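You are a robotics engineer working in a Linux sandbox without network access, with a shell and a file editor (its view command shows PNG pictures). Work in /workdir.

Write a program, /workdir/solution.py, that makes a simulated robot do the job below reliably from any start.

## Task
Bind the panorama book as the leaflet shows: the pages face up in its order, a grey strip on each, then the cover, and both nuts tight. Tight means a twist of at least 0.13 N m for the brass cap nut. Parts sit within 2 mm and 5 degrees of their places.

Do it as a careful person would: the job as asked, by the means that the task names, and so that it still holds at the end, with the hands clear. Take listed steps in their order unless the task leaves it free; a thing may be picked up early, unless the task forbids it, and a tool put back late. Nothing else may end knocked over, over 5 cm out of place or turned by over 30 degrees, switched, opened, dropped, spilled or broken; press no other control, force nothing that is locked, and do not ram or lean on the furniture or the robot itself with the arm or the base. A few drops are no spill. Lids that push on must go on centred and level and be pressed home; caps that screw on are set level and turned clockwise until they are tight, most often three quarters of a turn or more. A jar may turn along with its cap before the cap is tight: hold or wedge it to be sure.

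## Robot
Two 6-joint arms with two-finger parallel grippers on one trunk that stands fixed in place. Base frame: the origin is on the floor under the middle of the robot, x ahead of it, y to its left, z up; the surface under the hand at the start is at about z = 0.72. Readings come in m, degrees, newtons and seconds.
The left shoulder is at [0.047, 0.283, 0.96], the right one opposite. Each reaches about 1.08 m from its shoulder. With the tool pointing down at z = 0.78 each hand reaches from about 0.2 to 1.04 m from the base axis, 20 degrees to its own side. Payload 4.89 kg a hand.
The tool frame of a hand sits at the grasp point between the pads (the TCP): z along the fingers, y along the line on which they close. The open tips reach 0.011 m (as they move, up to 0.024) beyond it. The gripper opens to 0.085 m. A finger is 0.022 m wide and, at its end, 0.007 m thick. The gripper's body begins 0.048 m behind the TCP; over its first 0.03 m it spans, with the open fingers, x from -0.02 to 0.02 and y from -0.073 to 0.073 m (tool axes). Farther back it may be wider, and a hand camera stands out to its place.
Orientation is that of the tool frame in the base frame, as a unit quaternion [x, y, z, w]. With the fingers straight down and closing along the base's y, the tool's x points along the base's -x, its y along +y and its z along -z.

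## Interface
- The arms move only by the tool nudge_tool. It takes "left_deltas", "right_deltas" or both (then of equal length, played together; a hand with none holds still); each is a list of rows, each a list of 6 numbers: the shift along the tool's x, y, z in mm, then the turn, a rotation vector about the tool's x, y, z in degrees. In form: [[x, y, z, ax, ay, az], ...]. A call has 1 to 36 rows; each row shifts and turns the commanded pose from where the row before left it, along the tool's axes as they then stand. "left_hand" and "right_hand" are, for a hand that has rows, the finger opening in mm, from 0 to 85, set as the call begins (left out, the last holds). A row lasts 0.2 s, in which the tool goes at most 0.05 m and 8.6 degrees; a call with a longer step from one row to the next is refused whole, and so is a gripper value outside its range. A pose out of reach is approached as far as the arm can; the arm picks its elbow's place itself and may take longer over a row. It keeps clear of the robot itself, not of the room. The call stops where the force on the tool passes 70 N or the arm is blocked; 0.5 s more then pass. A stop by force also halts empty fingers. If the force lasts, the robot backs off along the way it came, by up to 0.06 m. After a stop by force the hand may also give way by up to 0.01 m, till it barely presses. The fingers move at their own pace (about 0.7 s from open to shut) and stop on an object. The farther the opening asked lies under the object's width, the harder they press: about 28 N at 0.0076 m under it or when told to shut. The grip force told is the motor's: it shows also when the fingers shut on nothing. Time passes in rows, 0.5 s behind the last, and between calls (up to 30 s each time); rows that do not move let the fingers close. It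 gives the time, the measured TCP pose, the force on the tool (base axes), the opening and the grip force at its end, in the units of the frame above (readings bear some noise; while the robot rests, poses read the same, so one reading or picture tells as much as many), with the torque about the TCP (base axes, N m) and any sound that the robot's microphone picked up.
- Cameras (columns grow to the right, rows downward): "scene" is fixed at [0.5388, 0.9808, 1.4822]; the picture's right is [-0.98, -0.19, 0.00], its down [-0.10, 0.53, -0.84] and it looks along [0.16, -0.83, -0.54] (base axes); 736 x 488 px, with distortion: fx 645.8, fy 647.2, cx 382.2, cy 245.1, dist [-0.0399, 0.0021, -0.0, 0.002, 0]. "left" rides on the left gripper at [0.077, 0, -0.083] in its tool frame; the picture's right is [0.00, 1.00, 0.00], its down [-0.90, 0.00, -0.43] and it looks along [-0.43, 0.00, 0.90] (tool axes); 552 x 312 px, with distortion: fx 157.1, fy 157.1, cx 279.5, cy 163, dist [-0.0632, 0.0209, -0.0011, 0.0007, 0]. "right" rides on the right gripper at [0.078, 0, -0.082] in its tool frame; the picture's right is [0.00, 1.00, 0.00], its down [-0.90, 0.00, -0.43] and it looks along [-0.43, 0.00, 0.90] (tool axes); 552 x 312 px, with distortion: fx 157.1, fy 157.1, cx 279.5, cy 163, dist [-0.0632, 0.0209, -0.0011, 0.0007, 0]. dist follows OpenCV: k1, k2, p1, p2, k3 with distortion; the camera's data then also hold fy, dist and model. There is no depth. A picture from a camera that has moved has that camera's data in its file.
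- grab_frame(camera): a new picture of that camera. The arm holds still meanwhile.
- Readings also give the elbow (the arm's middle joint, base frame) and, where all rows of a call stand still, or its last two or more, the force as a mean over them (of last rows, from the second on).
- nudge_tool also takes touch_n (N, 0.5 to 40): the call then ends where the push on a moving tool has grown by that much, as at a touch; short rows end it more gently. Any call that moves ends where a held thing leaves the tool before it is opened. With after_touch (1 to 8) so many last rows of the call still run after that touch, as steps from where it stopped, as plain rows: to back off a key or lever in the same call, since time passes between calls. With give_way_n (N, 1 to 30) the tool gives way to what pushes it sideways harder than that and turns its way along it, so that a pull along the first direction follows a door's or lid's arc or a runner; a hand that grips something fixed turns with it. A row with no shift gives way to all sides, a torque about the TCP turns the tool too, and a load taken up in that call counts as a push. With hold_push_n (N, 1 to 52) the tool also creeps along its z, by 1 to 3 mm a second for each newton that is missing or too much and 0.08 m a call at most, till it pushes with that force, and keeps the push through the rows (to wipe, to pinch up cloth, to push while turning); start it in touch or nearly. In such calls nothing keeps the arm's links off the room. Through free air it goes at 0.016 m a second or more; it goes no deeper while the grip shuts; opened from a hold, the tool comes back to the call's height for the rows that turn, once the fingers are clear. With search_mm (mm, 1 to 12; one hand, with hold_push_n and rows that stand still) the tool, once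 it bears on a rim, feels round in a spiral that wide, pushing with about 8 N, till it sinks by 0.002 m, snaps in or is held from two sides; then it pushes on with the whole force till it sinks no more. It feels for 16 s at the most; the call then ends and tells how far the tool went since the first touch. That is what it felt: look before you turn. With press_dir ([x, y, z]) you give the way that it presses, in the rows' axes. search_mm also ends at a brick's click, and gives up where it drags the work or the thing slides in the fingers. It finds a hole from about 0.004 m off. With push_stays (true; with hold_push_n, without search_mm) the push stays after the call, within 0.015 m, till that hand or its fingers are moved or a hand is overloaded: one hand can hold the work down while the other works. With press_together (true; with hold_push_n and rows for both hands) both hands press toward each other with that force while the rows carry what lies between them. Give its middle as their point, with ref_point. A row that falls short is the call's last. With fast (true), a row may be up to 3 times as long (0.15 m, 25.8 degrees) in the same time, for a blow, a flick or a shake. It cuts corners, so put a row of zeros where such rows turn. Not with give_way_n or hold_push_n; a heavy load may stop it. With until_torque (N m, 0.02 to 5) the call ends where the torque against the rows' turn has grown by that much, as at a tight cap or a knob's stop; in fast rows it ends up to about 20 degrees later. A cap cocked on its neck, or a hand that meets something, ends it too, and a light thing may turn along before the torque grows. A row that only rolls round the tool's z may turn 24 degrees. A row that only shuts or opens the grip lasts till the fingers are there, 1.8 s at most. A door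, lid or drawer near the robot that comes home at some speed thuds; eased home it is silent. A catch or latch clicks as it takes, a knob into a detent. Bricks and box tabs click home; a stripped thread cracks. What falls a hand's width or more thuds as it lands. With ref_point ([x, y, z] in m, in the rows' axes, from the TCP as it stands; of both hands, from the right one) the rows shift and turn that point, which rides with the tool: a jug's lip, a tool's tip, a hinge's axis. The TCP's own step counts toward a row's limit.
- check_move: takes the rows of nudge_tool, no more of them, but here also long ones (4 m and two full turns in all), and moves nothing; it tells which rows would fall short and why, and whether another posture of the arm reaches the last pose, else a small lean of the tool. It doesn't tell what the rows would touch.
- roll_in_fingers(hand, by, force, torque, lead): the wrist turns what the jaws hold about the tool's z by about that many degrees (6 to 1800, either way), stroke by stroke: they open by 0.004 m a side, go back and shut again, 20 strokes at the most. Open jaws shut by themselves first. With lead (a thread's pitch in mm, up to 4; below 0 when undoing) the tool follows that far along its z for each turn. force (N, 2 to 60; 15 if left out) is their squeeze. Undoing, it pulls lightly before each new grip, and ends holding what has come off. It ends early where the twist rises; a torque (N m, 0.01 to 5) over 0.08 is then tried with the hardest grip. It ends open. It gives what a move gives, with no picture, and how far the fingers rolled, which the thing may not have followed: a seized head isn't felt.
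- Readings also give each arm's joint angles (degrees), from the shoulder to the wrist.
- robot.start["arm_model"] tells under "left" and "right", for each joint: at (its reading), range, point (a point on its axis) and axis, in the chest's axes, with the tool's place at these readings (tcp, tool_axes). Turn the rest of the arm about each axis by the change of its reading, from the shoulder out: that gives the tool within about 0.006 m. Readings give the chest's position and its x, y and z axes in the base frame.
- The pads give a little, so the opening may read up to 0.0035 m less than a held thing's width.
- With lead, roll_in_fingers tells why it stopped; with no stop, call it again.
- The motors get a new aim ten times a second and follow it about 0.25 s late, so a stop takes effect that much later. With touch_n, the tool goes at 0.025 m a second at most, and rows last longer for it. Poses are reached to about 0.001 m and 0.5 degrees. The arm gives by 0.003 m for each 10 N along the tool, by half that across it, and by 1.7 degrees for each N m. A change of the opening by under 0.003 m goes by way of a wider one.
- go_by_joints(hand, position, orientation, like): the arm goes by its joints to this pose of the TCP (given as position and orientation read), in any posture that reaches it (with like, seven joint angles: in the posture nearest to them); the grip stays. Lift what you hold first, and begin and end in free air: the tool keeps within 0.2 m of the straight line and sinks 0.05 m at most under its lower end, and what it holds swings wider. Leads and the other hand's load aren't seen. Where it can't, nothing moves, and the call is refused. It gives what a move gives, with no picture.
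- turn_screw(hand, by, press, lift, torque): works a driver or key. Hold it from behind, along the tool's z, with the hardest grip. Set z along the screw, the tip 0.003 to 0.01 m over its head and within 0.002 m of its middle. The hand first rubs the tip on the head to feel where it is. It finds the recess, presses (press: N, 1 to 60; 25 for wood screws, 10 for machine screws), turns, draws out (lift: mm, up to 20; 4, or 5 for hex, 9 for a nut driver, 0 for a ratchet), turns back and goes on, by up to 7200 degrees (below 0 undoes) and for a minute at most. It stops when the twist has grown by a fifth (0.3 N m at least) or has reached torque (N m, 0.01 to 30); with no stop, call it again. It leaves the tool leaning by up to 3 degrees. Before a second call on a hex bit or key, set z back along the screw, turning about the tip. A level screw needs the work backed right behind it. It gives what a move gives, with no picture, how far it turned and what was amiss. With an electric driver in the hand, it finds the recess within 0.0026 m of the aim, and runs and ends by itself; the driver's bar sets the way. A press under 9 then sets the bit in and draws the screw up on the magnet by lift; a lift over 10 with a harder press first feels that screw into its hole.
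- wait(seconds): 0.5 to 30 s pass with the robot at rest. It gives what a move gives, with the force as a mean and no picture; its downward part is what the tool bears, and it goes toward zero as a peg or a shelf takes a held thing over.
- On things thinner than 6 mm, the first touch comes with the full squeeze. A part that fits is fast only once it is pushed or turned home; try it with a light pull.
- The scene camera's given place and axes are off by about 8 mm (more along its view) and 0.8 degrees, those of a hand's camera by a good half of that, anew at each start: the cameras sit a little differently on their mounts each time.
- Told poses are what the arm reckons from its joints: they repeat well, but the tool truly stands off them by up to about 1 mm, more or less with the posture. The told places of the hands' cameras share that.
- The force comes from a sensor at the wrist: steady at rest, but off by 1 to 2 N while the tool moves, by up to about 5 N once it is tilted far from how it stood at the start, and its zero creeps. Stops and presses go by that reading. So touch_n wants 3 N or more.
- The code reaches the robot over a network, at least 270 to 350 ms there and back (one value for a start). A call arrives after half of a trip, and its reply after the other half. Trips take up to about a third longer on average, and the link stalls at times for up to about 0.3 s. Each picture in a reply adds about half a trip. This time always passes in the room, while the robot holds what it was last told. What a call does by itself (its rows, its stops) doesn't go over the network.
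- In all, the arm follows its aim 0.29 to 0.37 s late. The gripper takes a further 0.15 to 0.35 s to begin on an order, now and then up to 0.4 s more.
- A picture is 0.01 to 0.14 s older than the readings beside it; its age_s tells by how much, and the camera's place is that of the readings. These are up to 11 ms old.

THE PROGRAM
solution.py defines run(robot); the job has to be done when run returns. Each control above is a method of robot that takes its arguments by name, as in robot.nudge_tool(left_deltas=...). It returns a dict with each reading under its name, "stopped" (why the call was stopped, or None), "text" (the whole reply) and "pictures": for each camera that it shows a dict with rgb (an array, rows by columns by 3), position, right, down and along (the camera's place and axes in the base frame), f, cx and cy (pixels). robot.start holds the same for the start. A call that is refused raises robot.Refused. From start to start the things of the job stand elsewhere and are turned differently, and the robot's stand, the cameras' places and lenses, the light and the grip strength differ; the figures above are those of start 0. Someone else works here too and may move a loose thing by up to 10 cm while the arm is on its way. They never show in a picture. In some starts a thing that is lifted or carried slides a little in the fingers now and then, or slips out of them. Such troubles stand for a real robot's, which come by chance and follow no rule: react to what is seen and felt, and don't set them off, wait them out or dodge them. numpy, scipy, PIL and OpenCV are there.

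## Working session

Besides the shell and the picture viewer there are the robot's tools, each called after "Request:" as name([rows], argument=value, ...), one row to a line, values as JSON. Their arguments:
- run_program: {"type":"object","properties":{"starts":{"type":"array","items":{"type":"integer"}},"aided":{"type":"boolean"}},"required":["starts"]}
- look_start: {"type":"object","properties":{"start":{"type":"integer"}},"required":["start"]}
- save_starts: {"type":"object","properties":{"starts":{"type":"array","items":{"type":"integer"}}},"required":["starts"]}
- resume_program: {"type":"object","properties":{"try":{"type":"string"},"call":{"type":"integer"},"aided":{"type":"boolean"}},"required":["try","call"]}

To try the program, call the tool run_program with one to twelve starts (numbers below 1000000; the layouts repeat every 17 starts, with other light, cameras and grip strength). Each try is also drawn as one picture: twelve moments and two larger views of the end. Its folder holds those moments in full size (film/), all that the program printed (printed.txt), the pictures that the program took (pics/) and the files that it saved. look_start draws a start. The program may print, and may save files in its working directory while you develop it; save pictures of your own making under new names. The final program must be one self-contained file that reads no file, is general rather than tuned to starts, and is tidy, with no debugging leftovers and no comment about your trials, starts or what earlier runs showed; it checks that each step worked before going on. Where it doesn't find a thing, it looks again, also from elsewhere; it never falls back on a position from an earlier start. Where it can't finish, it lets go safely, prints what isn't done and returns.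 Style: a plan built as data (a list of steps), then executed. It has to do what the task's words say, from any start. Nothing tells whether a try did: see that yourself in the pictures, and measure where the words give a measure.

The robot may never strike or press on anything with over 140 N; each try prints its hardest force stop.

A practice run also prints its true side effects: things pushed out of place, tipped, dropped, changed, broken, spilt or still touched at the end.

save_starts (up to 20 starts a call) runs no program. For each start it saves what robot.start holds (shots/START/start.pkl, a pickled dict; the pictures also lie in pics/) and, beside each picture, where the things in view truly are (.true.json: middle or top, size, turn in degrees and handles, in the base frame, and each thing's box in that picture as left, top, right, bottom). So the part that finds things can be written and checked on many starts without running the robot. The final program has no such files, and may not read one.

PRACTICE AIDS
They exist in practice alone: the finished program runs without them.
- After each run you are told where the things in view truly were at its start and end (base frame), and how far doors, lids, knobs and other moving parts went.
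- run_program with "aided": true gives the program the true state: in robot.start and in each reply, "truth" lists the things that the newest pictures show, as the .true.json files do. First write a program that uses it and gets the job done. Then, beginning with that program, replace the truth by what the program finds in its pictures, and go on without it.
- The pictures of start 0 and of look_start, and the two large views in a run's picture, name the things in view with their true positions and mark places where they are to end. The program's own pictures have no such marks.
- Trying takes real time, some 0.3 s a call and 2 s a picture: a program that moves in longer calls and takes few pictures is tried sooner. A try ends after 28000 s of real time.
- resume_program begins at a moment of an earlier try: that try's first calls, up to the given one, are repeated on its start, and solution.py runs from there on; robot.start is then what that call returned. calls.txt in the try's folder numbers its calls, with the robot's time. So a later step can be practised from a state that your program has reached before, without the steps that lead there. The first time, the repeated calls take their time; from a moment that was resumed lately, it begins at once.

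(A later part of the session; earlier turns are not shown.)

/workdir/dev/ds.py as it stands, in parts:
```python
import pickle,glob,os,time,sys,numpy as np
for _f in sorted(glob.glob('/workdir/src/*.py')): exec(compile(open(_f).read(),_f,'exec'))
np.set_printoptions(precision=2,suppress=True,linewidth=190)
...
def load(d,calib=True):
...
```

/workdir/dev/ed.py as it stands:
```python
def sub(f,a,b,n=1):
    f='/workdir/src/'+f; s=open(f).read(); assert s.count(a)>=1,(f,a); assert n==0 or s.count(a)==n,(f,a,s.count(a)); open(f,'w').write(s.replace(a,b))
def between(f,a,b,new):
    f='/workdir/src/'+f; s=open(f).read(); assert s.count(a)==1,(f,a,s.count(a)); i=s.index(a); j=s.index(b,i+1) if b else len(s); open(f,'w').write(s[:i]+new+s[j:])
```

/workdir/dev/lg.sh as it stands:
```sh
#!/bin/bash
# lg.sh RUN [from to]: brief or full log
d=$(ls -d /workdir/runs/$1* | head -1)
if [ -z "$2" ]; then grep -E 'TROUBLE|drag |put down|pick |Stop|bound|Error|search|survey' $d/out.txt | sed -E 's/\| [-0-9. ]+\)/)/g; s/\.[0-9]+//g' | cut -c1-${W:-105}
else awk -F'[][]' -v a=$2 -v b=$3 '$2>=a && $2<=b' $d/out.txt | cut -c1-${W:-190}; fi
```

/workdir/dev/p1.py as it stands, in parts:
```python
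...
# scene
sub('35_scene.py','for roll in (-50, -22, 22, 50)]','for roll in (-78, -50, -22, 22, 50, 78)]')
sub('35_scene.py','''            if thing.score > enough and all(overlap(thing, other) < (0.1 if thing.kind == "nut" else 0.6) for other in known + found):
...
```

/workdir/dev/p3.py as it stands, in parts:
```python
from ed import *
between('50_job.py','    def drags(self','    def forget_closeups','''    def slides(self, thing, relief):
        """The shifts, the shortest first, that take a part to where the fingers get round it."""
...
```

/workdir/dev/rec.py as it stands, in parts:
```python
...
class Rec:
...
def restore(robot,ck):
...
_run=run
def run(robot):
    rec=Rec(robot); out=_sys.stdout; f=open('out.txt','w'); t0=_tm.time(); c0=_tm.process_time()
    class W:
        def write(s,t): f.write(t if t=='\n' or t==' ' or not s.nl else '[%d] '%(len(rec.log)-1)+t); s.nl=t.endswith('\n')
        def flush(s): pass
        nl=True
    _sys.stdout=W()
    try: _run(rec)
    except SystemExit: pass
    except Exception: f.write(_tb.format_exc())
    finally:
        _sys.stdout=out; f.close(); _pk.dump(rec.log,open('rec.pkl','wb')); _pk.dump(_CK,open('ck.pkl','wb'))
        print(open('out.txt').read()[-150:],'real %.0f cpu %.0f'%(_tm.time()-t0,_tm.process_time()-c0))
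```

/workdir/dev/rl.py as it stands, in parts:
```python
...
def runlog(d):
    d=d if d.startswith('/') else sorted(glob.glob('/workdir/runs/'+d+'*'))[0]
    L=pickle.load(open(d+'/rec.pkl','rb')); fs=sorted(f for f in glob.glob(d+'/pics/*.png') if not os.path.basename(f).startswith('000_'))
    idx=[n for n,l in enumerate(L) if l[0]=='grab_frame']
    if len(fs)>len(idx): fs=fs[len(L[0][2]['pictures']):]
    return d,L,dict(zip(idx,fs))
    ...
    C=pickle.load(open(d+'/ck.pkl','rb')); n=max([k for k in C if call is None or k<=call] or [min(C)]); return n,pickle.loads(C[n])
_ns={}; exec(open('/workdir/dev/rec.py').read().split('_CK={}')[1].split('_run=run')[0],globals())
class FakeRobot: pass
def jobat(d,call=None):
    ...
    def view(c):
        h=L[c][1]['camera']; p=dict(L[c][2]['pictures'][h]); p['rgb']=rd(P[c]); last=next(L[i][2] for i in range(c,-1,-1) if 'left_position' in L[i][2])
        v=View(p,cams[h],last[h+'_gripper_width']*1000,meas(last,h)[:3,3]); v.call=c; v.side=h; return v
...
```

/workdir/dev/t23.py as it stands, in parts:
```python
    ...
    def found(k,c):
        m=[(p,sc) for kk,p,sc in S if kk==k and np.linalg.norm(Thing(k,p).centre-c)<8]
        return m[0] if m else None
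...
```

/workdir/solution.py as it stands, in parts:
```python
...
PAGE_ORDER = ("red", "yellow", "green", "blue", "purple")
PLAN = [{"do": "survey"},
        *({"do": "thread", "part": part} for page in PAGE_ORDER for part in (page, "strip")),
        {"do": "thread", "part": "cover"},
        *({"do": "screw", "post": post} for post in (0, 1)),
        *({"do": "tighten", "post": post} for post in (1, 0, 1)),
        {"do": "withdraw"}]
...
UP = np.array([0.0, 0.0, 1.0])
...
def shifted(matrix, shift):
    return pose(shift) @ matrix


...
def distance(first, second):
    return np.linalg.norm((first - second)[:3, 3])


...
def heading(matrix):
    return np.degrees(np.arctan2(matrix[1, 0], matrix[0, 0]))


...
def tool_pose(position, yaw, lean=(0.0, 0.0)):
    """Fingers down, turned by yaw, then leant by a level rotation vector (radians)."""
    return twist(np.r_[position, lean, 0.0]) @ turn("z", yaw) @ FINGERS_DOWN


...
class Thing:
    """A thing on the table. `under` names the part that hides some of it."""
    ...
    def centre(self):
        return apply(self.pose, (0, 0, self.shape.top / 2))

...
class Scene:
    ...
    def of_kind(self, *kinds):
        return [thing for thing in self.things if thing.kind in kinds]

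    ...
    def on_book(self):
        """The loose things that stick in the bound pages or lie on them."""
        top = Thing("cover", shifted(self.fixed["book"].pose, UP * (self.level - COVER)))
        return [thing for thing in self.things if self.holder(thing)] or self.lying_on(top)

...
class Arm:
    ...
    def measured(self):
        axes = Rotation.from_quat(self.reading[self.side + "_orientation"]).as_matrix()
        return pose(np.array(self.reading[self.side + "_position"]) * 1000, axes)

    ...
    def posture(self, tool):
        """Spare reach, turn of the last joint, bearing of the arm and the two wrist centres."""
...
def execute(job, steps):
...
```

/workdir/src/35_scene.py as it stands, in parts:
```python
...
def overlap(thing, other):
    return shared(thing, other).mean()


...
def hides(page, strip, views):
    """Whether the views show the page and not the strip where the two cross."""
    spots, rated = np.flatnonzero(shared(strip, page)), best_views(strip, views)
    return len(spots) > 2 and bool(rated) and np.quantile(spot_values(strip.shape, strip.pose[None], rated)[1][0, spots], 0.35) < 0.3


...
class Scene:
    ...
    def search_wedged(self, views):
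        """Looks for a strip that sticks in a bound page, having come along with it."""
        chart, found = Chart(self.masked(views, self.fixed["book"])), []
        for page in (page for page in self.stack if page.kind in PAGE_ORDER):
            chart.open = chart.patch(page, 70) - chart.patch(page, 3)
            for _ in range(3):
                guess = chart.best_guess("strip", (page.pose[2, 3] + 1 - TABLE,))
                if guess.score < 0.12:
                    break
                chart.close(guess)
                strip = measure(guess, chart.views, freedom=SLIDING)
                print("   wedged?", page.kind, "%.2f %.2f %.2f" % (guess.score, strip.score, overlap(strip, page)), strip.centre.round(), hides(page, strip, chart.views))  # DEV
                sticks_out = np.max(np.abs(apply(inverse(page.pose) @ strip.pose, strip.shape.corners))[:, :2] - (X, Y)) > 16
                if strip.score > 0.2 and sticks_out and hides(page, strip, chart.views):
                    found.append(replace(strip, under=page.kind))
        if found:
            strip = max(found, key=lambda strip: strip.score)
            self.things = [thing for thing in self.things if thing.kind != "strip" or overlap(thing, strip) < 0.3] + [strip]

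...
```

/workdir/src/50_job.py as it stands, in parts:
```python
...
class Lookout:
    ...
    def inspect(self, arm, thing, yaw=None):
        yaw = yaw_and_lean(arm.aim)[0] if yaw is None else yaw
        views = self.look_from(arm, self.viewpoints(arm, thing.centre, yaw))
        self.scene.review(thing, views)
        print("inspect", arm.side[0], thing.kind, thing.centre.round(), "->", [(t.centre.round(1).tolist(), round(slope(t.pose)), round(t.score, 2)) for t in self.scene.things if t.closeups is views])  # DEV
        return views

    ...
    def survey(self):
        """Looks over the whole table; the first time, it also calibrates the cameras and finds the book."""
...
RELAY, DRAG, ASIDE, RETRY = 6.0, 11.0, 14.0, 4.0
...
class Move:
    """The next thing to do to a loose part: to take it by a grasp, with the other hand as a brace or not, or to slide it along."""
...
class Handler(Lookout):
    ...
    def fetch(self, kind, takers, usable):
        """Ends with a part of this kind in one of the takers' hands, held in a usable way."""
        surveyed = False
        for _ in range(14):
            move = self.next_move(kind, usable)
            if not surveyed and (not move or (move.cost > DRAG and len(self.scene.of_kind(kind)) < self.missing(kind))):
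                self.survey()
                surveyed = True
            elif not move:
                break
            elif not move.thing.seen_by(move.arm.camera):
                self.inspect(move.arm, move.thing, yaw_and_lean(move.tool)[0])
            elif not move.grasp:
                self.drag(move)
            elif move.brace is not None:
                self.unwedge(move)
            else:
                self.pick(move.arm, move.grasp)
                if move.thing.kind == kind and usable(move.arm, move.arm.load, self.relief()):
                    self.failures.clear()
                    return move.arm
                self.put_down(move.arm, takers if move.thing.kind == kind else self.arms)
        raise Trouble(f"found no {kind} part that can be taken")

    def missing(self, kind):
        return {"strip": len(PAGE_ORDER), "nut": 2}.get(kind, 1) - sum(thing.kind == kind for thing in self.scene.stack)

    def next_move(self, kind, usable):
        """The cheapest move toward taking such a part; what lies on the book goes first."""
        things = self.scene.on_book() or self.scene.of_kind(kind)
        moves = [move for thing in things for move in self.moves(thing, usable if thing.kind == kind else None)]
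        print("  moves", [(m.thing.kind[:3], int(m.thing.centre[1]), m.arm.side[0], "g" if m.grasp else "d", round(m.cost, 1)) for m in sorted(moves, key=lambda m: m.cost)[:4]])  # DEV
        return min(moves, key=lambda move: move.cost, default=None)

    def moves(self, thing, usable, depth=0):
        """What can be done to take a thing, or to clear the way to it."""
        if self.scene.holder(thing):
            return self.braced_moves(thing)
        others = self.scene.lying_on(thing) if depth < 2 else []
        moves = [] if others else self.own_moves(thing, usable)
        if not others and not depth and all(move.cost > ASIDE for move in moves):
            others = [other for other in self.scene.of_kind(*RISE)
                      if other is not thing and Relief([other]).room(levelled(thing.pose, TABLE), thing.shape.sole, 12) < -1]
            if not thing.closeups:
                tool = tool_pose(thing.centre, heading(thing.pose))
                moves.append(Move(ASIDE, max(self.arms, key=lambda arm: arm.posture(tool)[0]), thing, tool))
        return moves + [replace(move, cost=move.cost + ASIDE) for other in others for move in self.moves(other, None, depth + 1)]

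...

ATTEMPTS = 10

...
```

View /workdir/v/a.png

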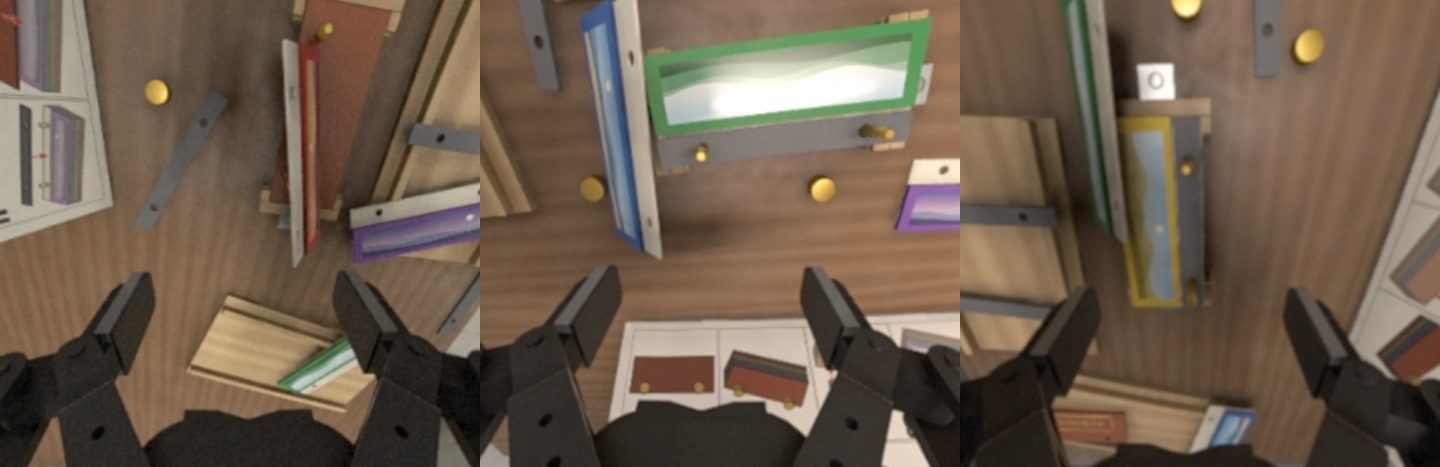

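```bash
cd /workdir/dev; cat > mk.py <<'EOF'
"""mk.py [final] [RUN:CALL ...] [n=STEPS] [extra.py]: builds solution.py; with RUN:CALL it resumes from the checkpoint before that call."""
import sys,glob,pickle,base64,zlib
a=sys.argv[1:]; s=''.join(open(f).read() for f in sorted(glob.glob('/workdir/src/*.py')))
extra=[x for x in a if x.endswith('.py')]; n=next((int(x[2:]) for x in a if x.startswith('n=')),99); R=[x.split(':') for x in a if ':' in x]
if a==['final']:
    s=''.join(l for l in s.splitlines(True) if not l.rstrip().endswith('# DEV'))
    while '\n\n\n\n' in s: s=s.replace('\n\n\n\n','\n\n\n')
else:
    if R:
        E=[]
        for run,call in R:
            d=sorted(glob.glob('/workdir/runs/'+run+'*'))[0]; C=pickle.load(open(d+'/ck.pkl','rb')); L=pickle.load(open(d+'/rec.pkl','rb')); r=L[int(call)][2]
            assert 'left_position' in r,(run,call,'is a look')
            E.append(([r['t']/100]+list(r['left_position'])+list(r['right_position']),C[max(k for k in C if k<=int(call))]))
        s+='\nimport base64,zlib,pickle\nCKS=pickle.loads(zlib.decompress(base64.b64decode(%r)))\n'%base64.b64encode(zlib.compress(pickle.dumps(E)))
        s+='''def run(robot):
    r=robot.start; key=np.r_[r['t']/100,r['left_position'],r['right_position']]
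    CK=pickle.loads(min(CKS,key=lambda e:np.linalg.norm(key-e[0]))[1]); job=restore(robot,CK)
    for a in job.arms:
        if distance(a.aim,a.measured())>2: a.aim=a.measured(); a.load=None
    execute(job,PLAN[CK["index"]:][:%d])
'''%n
    for x in extra: s+=open('/workdir/dev/'+x).read()
    s+=open('/workdir/dev/rec.py').read()
open('/workdir/solution.py','w').write(s); compile(s,'solution.py','exec')
EOF
python3 rl.py calls 027_start50 64 68 | cut -c1-150;  python3 rl.py calls 027_start36 192 196| cut -c1-150; python3 rl.py calls 027_start48 252 256| cut -c1-150; ./lg.sh 027_start39 205 225 | cut -c1-140; ./lg.sh 027_start57 | grep -n -B2 -A2 'w 4' | head
```

```text
64 look left
65 nudge l 23 [ -24.8 -243.5  -49.1   -5.7   -0.4  139.5] {} t162.4 [842.5  18.  817.1] w49.3 g0 [0.3, -0.1, -0.3] stopped in row 22 (left hand): the 
66 nudge l 5 [  3.6   0.3 -29.8   0.    0.    0. ] {} t164.3 [842.6  18.  847. ] w50.7 g0 [-0.1, 0.2, -0.9] 
67 nudge l 28 [  37.1   29.8  -10.6    4.4    0.3 -180. ] {'left_hand': 85.0} t171.6 [781.6  60.  861.5] w85.1 g0 [-0.1, 0.4, -0.1] 
68 look left
192 look left
193 nudge l 15 [-259.7  194.9  -23.4    0.8    0.2   -5.6] {} t427.8 [808.6  44.9 818.5] w49.6 g0 [-0.8, 0.1, -0.4] stopped in row 13 (left hand): the
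194 nudge l 5 [  0.    0.2 -30.    0.    0.    0. ] {} t429.7 [808.5  46.3 847.5] w50.5 g0 [-0.3, -0.2, -0.9] 
195 nudge l 5 [-52.  -55.   16.7   0.3  -0.    0. ] {'left_hand': 85.0} t432.6 [751.9  -4.5 830.3] w85.3 g0 [0.7, -0.1, -0.3] 
196 look left
252 look right
253 nudge r 32 [ 12.3 163.5 -31.1  -2.5  -6.2 203.5] {} t538.0 [807.9 -44.3 816.4] w50.3 g0 [0.2, 0.6, -0.2] stopped in row 27 (right hand): the held 
254 nudge r 5 [  1.5  -3.5 -29.8   0.    0.    0. ] {} t539.9 [808.2 -45.  847.1] w50.3 g0 [0.6, 0.1, -0.3] 
255 nudge r 5 [-50.1  51.5 -20.6  -6.6  -3.    0. ] {'right_hand': 85.0} t542.3 [880.7 -58.  860.2] w85.1 g0 [0.3, 0.1, -0.3] 
256 look right
[207]    wedged? red 0.19 0.20 0.25 [ 910. -276.  743.] False
[207]    wedged? red 0.15 0.35 0.02 [ 915. -315.  743.] False
[207]    wedged? yellow 0.17 0.04 0.00 [ 982. -314.  749.] False
[207]    wedged? yellow 0.14 0.23 0.00 [ 938. -316.  749.] False
[207]    wedged? green 0.17 0.14 0.00 [ 987. -310.  754.] False
[207]    wedged? green 0.14 0.25 0.00 [ 939. -309.  754.] False
[207] inspect r strip [974. -70. 742.] -> [([1006.4, -68.5, 721.8], 0, 0.9)]
[207]   moves [('str', -158, 'r', 'g', 10.4), ('str', -221, 'r', 'd', 10.8), ('str', -221, 'l', 'd', 11.3), ('str', -68, 'r', 'd', 12.0)]
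[211]    wedged? red 0.40 0.78 0.00 [987. -73. 743.] False
[211]    wedged? red 0.36 0.34 0.00 [ 793. -156.  743.] False
[211]    wedged? yellow 0.51 0.87 0.00 [982. -74. 749.] False
[211]    wedged? green 0.51 0.77 0.00 [977. -75. 754.] False
[211] inspect r strip [ 796. -158.  735.] -> [([796.3, -158.2, 734.9], 45, 0.8)]
[211]   moves [('str', -71, 'r', 'g', 4.4), ('str', -221, 'r', 'g', 5.4), ('str', -158, 'r', 'g', 9.3), ('str', -221, 'l', 'd', 11.3)]
[215]    wedged? red 0.27 0.08 0.00 [ 807. -157.  743.] False
[215]    wedged? red 0.18 0.21 0.07 [ 922. -288.  743.] False
[215]    wedged? yellow 0.14 0.24 0.23 [ 926. -281.  749.] False
[215]    wedged? green 0.14 0.26 0.33 [ 926. -274.  754.] False
[215] inspect r strip [990. -71. 740.] -> [([1006.3, -68.5, 721.8], 0, 0.9)]
[215]   moves [('str', -221, 'r', 'g', 5.4), ('str', -158, 'r', 'g', 9.3), ('str', -221, 'l', 'd', 11.3), ('str', -221, 'l', 'g', 11.9)]
[219]    wedged? red 0.42 0.41 0.00 [ 789. -159.  743.] False
[219] inspect r strip [ 665. -222.  726.] -> [([662.7, -221.2, 721.8], 0, 0.91)]
[219]   moves [('str', -158, 'r', 'g', 9.3), ('str', -221, 'r', 'd', 9.8), ('str', -221, 'l', 'd', 11.3), ('str', -68, 'r', 'd', 12.0)]
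[219] pick strip right (797.5 -158.2 733.7 | -35.4 -35.2 85.0) 0.80 cost 4.6 w 4/18 True (-0.0 -28.8 1.8 | 90.0 -0.0 -0.0)
[221]   last look (-0.6 -0.4 -0.0 | 0.0 0.0 -0.1) 1.00 0.79
[222]     home [[-0.4, 0.5, 6.7]]
[224]     home [[-0.0, 0.6, -0.1]]
19-[365] pick purple left (658 28 735 ) 0 cost 0 w 56/66 False (-15 0 18 )
20-[422] survey [('cov', 624, -263, 1), ('str', 781, -56, 0), ('nut', 929, 53, 1), ('nut', 902, -2, 0), ('sh
21:[427] pick strip right (780 -54 726 ) 0 cost 6 w 4/11 True (-0 25 1 )
22-[438] TROUBLE the fingers came down on something
23:[443] pick strip right (780 -54 726 ) 0 cost 6 w 4/11 True (20 25 1 )
24-[445] TROUBLE the strip part has moved
25:[450] pick strip right (780 -54 727 ) 0 cost 6 w 4/11 True (-20 25 1 )
26-[457] TROUBLE the fingers came down on something
27:[462] pick strip right (780 -55 726 ) 0 cost 6 w 4/11 True (20 25 1 )
28-[464] TROUBLE the strip part has moved
```

```bash
cd /workdir/dev; python3 mk.py 027_start50:66 027_start36:194 027_start48:254 n=1
```

```text
(no output)
```

Request:
resume_program(try="027_start50", call=66, aided=true)

```text
start 50: the program ran to its end; ended at 864 s after 345 calls; force stops 0; side effects: none; picture: runs/028_start50/film.png
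truly, at the start (base frame, m): red album page middle [0.901, 0.32, 0.74], turned 49.0 degrees; spacer strip middle [0.606, 0.157, 0.722], turned -92.0 degrees; yellow album page middle [0.677, -0.159, 0.741], turned 92.0 degrees; spacer strip middle [0.951, 0.055, 0.722], turned -117.0 degrees; green album page middle [0.75, 0.286, 0.737], turned 62.0 degrees; spacer strip middle [0.698, 0.0, 0.739], turned 0.0 degrees; blue album page middle [0.886, -0.322, 0.731], turned -160.0 degrees; spacer strip middle [0.67, -0.167, 0.738], turned -121.0 degrees; purple album page middle [0.719, 0.071, 0.74], turned -160.0 degrees; spacer strip middle [0.848, -0.155, 0.736], turned 105.0 degrees; front album cover middle [0.93, -0.156, 0.722], turned 86.0 degrees; brass cap nut middle [0.966, -0.003, 0.726], turned 115.0 degrees; brass cap nut middle [0.936, -0.248, 0.726], turned -42.0 degrees; strip rest middle [0.698, 0.0, 0.728], turned 0.0 degrees; cover rest middle [0.755, -0.235, 0.728], turned -90.0 degrees; page rest middle [0.792, 0.296, 0.728], turned -106.0 degrees
truly, at the end (base frame, m): red album page middle [0.852, 0.029, 0.767], turned -75.0 degrees; spacer strip middle [0.606, 0.157, 0.722], turned -92.0 degrees; yellow album page middle [0.677, -0.159, 0.741], turned 92.0 degrees; spacer strip middle [0.951, 0.055, 0.722], turned -117.0 degrees; green album page middle [0.751, 0.286, 0.737], turned 62.0 degrees; spacer strip middle [0.698, 0.0, 0.739], turned 0.0 degrees; blue album page middle [0.886, -0.322, 0.731], turned -160.0 degrees; spacer strip middle [0.67, -0.167, 0.738], turned -121.0 degrees; purple album page middle [0.719, 0.071, 0.74], turned -160.0 degrees; spacer strip middle [0.848, -0.155, 0.736], turned 105.0 degrees; front album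 cover middle [0.93, -0.156, 0.722], turned 86.0 degrees; brass cap nut middle [0.966, -0.003, 0.726], turned 115.0 degrees; brass cap nut middle [0.936, -0.248, 0.726], turned -42.0 degrees; red clip cup middle [0.67, 0.61, 0.741], turned -90.0 degrees; green clip cup middle [0.67, 0.695, 0.741], turned -90.0 degrees; yellow felt pen middle [0.8, 0.626, 0.795], turned -90.0 degrees
-1, 0.7)]
[344]   moves []
[344] TROUBLE found no red part that can be taken
[345] Stopped: found no red part that can be taken. Not done: thread red
 real 495 cpu 36
```

```bash
cd /workdir/dev; grep -v 'wedged?' ../runs/028_start50/out.txt | cut -c1-260 | head -30
```

```text
[0] == step thread red
[0]   moves [('red', 319, 'l', 'g', 0.0)]
[4] inspect l red [902. 320. 739.] -> []
[4]   moves []
[38] survey [('gre', 750, 286, 0.9), ('cov', 930, -155, 1.1), ('pur', 719, 70, 0.9), ('yel', 677, -159, 0.9), ('blu', 886, -321, 0.9), ('str', 606, 156, 0.9), ('str', 698, 0, 0.8), ('str', 951, 54, 0.8), ('str', 848, -154, 0.8), ('nut', 963, -3, 0.9), ('nut', 
[38]   moves []
[38] TROUBLE found no red part that can be taken
[38]   moves []
[72] survey [('gre', 750, 286, 0.9), ('cov', 930, -155, 1.1), ('pur', 719, 70, 0.9), ('yel', 677, -159, 0.9), ('blu', 886, -321, 0.9), ('str', 606, 156, 0.9), ('str', 698, 0, 0.8), ('str', 951, 54, 0.8), ('str', 848, -154, 0.8), ('nut', 963, -3, 0.9), ('nut', 
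[72]   moves []
[72] TROUBLE found no red part that can be taken
[72]   moves []
[106] survey [('gre', 750, 286, 0.9), ('cov', 930, -155, 1.1), ('pur', 719, 70, 0.9), ('yel', 677, -159, 0.9), ('blu', 886, -321, 0.9), ('str', 606, 156, 0.9), ('str', 698, 0, 0.8), ('str', 951, 54, 0.8), ('str', 848, -154, 0.8), ('nut', 963, -3, 0.9), ('nut',
[106]   moves []
[106] TROUBLE found no red part that can be taken
[106]   moves []
[140] survey [('gre', 750, 286, 0.9), ('cov', 930, -155, 1.1), ('pur', 719, 70, 0.9), ('yel', 677, -159, 0.9), ('blu', 886, -321, 0.9), ('str', 606, 156, 0.9), ('str', 951, 54, 0.8), ('str', 848, -154, 0.8), ('str', 698, 0, 0.7), ('nut', 963, -3, 0.9), ('nut',
[140]   moves []
[140] TROUBLE found no red part that can be taken
[140]   moves []
[174] survey [('gre', 750, 286, 0.9), ('cov', 930, -155, 1.1), ('pur', 719, 70, 0.9), ('yel', 677, -159, 0.9), ('blu', 886, -321, 0.9), ('str', 606, 156, 0.9), ('str', 951, 54, 0.8), ('str', 848, -154, 0.8), ('str', 698, 0, 0.7), ('nut', 963, -3, 0.9), ('nut',
[174]   moves []
[174] TROUBLE found no red part that can be taken
[174]   moves []
[208] survey [('gre', 750, 286, 0.9), ('cov', 930, -155, 1.1), ('pur', 719, 70, 0.9), ('yel', 677, -159, 0.9), ('blu', 886, -321, 0.9), ('str', 606, 156, 0.9), ('str', 951, 54, 0.8), ('str', 848, -154, 0.8), ('str', 698, 0, 0.7), ('nut', 963, -3, 0.9), ('nut',
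[208]   moves []
[208] TROUBLE found no red part that can be taken
[208]   moves []
[242] survey [('gre', 750, 286, 0.9), ('cov', 930, -155, 1.1), ('pur', 719, 70, 0.9), ('yel', 677, -159, 0.9), ('blu', 886, -321, 0.9), ('str', 606, 156, 0.9), ('str', 951, 54, 0.8), ('str', 848, -154, 0.8), ('str', 698, 0, 0.7), ('nut', 963, -3, 0.9), ('nut',
[242]   moves []
```

```bash
cd /workdir/dev; python3 - <<'EOF'
from ed import *
sub('50_job.py','''                self.survey()
                surveyed = True
''','''                self.search(kind)
                surveyed = True
''')
sub('50_job.py','''    def missing(self, kind):
        return {"strip": len(PAGE_ORDER), "nut": 2}.get(kind, 1) - sum(thing.kind == kind for thing in self.scene.stack)
''','''    def missing(self, kind):
        """Whether fewer parts of a kind are known than there must be."""
        known = sum(thing.kind == kind for thing in self.scene.things + self.scene.stack)
        return known < {"strip": len(PAGE_ORDER), "nut": 2}.get(kind, 1)

    def search(self, kind):
        """Looks all over the table again and, if a part is still missing, on the book."""
        self.survey()
        if self.missing(kind):
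            thing = Thing(kind, shifted(self.scene.fixed["book"].pose, UP * self.scene.level))
            self.scene.things.append(thing)
            self.inspect(self.nearest_arm(thing), thing, 90 * self.surveys)

    def nearest_arm(self, thing):
        return max(self.arms, key=lambda arm: arm.posture(tool_pose(thing.centre, 0))[0])
''')
sub('50_job.py','move.cost > DRAG and len(self.scene.of_kind(kind)) < self.missing(kind)','move.cost > DRAG and self.missing(kind)')
sub('50_job.py','''                tool = tool_pose(thing.centre, heading(thing.pose))
                moves.append(Move(ASIDE, max(self.arms, key=lambda arm: arm.posture(tool)[0]), thing, tool))
''','''                moves.append(Move(ASIDE, self.nearest_arm(thing), thing, tool_pose(thing.centre, heading(thing.pose))))
''')
sub('50_job.py','''        things = self.scene.on_book() or self.scene.of_kind(kind)
        moves = [move for thing in things for move in self.moves(thing, usable if thing.kind == kind else None)]
''','''        things = self.scene.on_book()
        moves = [move for thing in things for move in self.moves(thing, usable if thing.kind == kind else None)]
        if not moves and all(thing.score < 0.5 for thing in things):
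            moves = [move for thing in self.scene.of_kind(kind) for move in self.moves(thing, usable)]
''')
sub('50_job.py','''what lies on the book goes first."""''','''what is clearly seen to lie on the book goes first."""''')
EOF
python3 mk.py 027_start50:66 027_start36:194 027_start48:254 n=1; sed -i 's/^ATTEMPTS = 10/ATTEMPTS = 3/' ../solution.py
```

```text
(no output)
```

Request:
resume_program(try="027_start50", call=66, aided=true)

```text
start 50: the program ran to its end; ended at 354 s after 88 calls; force stops 0; side effects: none; picture: runs/029_start50/film.png
truly, at the start (base frame, m): red album page middle [0.901, 0.32, 0.74], turned 49.0 degrees; spacer strip middle [0.606, 0.157, 0.722], turned -92.0 degrees; yellow album page middle [0.677, -0.159, 0.741], turned 92.0 degrees; spacer strip middle [0.951, 0.055, 0.722], turned -117.0 degrees; green album page middle [0.75, 0.286, 0.737], turned 62.0 degrees; spacer strip middle [0.698, 0.0, 0.739], turned 0.0 degrees; blue album page middle [0.886, -0.322, 0.731], turned -160.0 degrees; spacer strip middle [0.67, -0.167, 0.738], turned -121.0 degrees; purple album page middle [0.719, 0.071, 0.74], turned -160.0 degrees; spacer strip middle [0.848, -0.155, 0.736], turned 105.0 degrees; front album cover middle [0.93, -0.156, 0.722], turned 86.0 degrees; brass cap nut middle [0.966, -0.003, 0.726], turned 115.0 degrees; brass cap nut middle [0.936, -0.248, 0.726], turned -42.0 degrees; strip rest middle [0.698, 0.0, 0.728], turned 0.0 degrees; cover rest middle [0.755, -0.235, 0.728], turned -90.0 degrees; page rest middle [0.792, 0.296, 0.728], turned -106.0 degrees
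truly, at the end (base frame, m): red album page middle [0.84, 0.0, 0.744], turned -90.0 degrees; spacer strip middle [0.606, 0.157, 0.722], turned -92.0 degrees; yellow album page middle [0.678, -0.159, 0.742], turned 93.0 degrees; spacer strip middle [0.951, 0.055, 0.722], turned -117.0 degrees; green album page middle [0.751, 0.286, 0.737], turned 62.0 degrees; spacer strip middle [0.698, 0.0, 0.739], turned 0.0 degrees; blue album page middle [0.886, -0.322, 0.731], turned -160.0 degrees; spacer strip middle [0.67, -0.166, 0.738], turned -122.0 degrees; purple album page middle [0.719, 0.071, 0.74], turned -160.0 degrees; spacer strip middle [0.848, -0.155, 0.736], turned 105.0 degrees; front album cover middle [0.93, -0.156, 0.722], turned 86.0 degrees; brass cap nut middle [0.966, -0.003, 0.726], turned 115.0 degrees; brass cap nut middle [0.936, -0.248, 0.726], turned -42.0 degrees; back album cover middle [0.84, 0.0, 0.757], turned -90.0 degrees; album leaflet middle [1.118, -0.108, 0.853], turned -87.0 degrees; strip rest middle [0.698, 0.0, 0.728], turned 0.0 degrees
 False
[88]    wedged? red 0.21 0.38 0.00 [ 850. -152.  744.] False
[88]    wedged? red 0.19 0.64 0.00 [702.   1. 744.] False
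[88] The book is bound.
 real 156 cpu 18
```

```bash
cd /workdir/dev; grep -v 'wedged?' ../runs/029_start50/out.txt | cut -c1-200 | head -70
```

```text
[0] == step thread red
[0]   moves [('red', 319, 'l', 'g', 0.0)]
[4] inspect l red [902. 320. 739.] -> []
[4]   moves []
[38] survey [('gre', 750, 286, 0.9), ('cov', 930, -155, 1.1), ('pur', 719, 70, 0.9), ('yel', 677, -159, 0.9), ('blu', 886, -321, 0.9), ('str', 606, 156, 0.9), ('str', 951, 54, 0.8), ('str', 848, -154,
[42] inspect l red [839.   1. 744.] -> [([851.3, 28.8, 766.4], 60, 0.9)]
[42]   moves [('red', 28, 'l', 'g', 8.8), ('red', 28, 'r', 'g', 12.8)]
[42] pick red left (853.6 29.4 765.0 | 51.0 -39.6 -67.7) 0.90 cost 4.8 w 2/13 False (6.6 37.4 1.0 | -89.0 -15.7 15.7)
[44]   last look (0.0 0.0 0.0 | 0.0 0.0 0.0) 0.94 0.42
[45]     home [[1.2, 2.4, 6.6]]
[47]     home [[0.6, -0.1, -0.5]]
[49]     home [[-0.2, -1.0, -0.4]]
[51]     home [[-0.2, 0.5, 0.7]]
[53]   no touch (0.4 -0.7 -0.6 | 0.1 -0.0 0.0) growth -0.2
[54]   grip 2.0 37.3 (-0.4 -1.9 -2.6 | 0.4 -0.1 0.0) [-1.3 -0.7  4.8]
[56] put down red (698.3 -55.8 737.0 | 0.0 0.0 -0.2) roll 90 cost 2.1 (0.0 -10.0 21.4 | 50.0 0.0 -0.0)
[62]   moves [('red', -55, 'r', 'g', -0.1), ('red', -55, 'l', 'g', 0.0)]
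[67] inspect r red [698. -56. 740.] -> [([696.9, -52.2, 739.5], 0, 0.96)]
[67]   moves [('red', -52, 'r', 'g', -0.4), ('red', -52, 'l', 'g', 0.7)]
[67] pick red right (696.9 -52.2 736.8 | 0.3 -0.1 0.9) 0.96 cost 1.0 w 56/62 True (2.5 0.1 19.5 | 12.6 0.5 179.5)
[69]   last look (-0.8 -0.2 0.0 | 0.0 -0.0 -0.1) 1.00 0.95
[72]   no touch (1.1 0.7 1.2 | -0.2 0.1 -0.1) growth 1.4
[73]   grip 56.0 25.9 (1.0 0.8 0.9 | -0.2 0.1 -0.1) [ 0.3 -0.2 -0.9]
[75]     held (1.2 0.1 0.4 | 0.1 0.2 -0.1) (1.2 0.1 0.4 | 0.1 0.2 -0.1) met 87 87 0.92
[77]     held (1.3 0.1 0.3 | -0.2 0.2 -0.1) (1.3 0.1 0.3 | -0.3 0.2 -0.1) met 83 83 0.93
[77]     home [[-0.2, -0.2, 6.2], [-0.2, -0.2, 5.7]]
[79]     held (1.3 0.1 0.3 | -0.1 0.2 -0.1) (1.3 0.1 0.3 | -0.1 0.2 -0.2) met 85 84 0.95
[79]     home [[-0.2, -0.1, 0.7], [-0.3, -0.1, 0.7]]
[81]     held (1.3 0.1 0.3 | 0.0 0.2 -0.1) (1.2 0.2 0.2 | 0.1 0.2 -0.1) met 81 82 0.94
[81]   down False [[-0.1, 0.1, -8.1], [-0.1, 0.1, -8.1]] [ 0.5 -0.1  0.1]
[82]   seated False 38.1 (-0.6 0.8 -37.9 | -0.3 -0.1 -0.1) [ 0.9 -0.2  0. ]
[88]   seat [0.2 0.  0.7] 0.92
[88] The book is bound.
```

```bash
cd /workdir/dev; python3 - <<'EOF'
from ed import *
sub('35_scene.py','''                print("   wedged?", page.kind, "%.2f %.2f %.2f" % (guess.score, strip.score, overlap(strip, page)), strip.centre.round(), hides(page, strip, chart.views))  # DEV
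''','')
sub('35_scene.py','''                    found.append(replace(strip, under=page.kind))
''','''                    print("   wedged?", page.kind, "%.2f %.2f %.2f" % (guess.score, strip.score, overlap(strip, page)), strip.centre.round())  # DEV
                    found.append(replace(strip, under=page.kind))
''')
EOF
python3 mk.py; sed -i 's/^ATTEMPTS = 10/ATTEMPTS = 6/' ../solution.py; rm -rf src_030; cp -r ../src src_030
```

```text
(no output)
```

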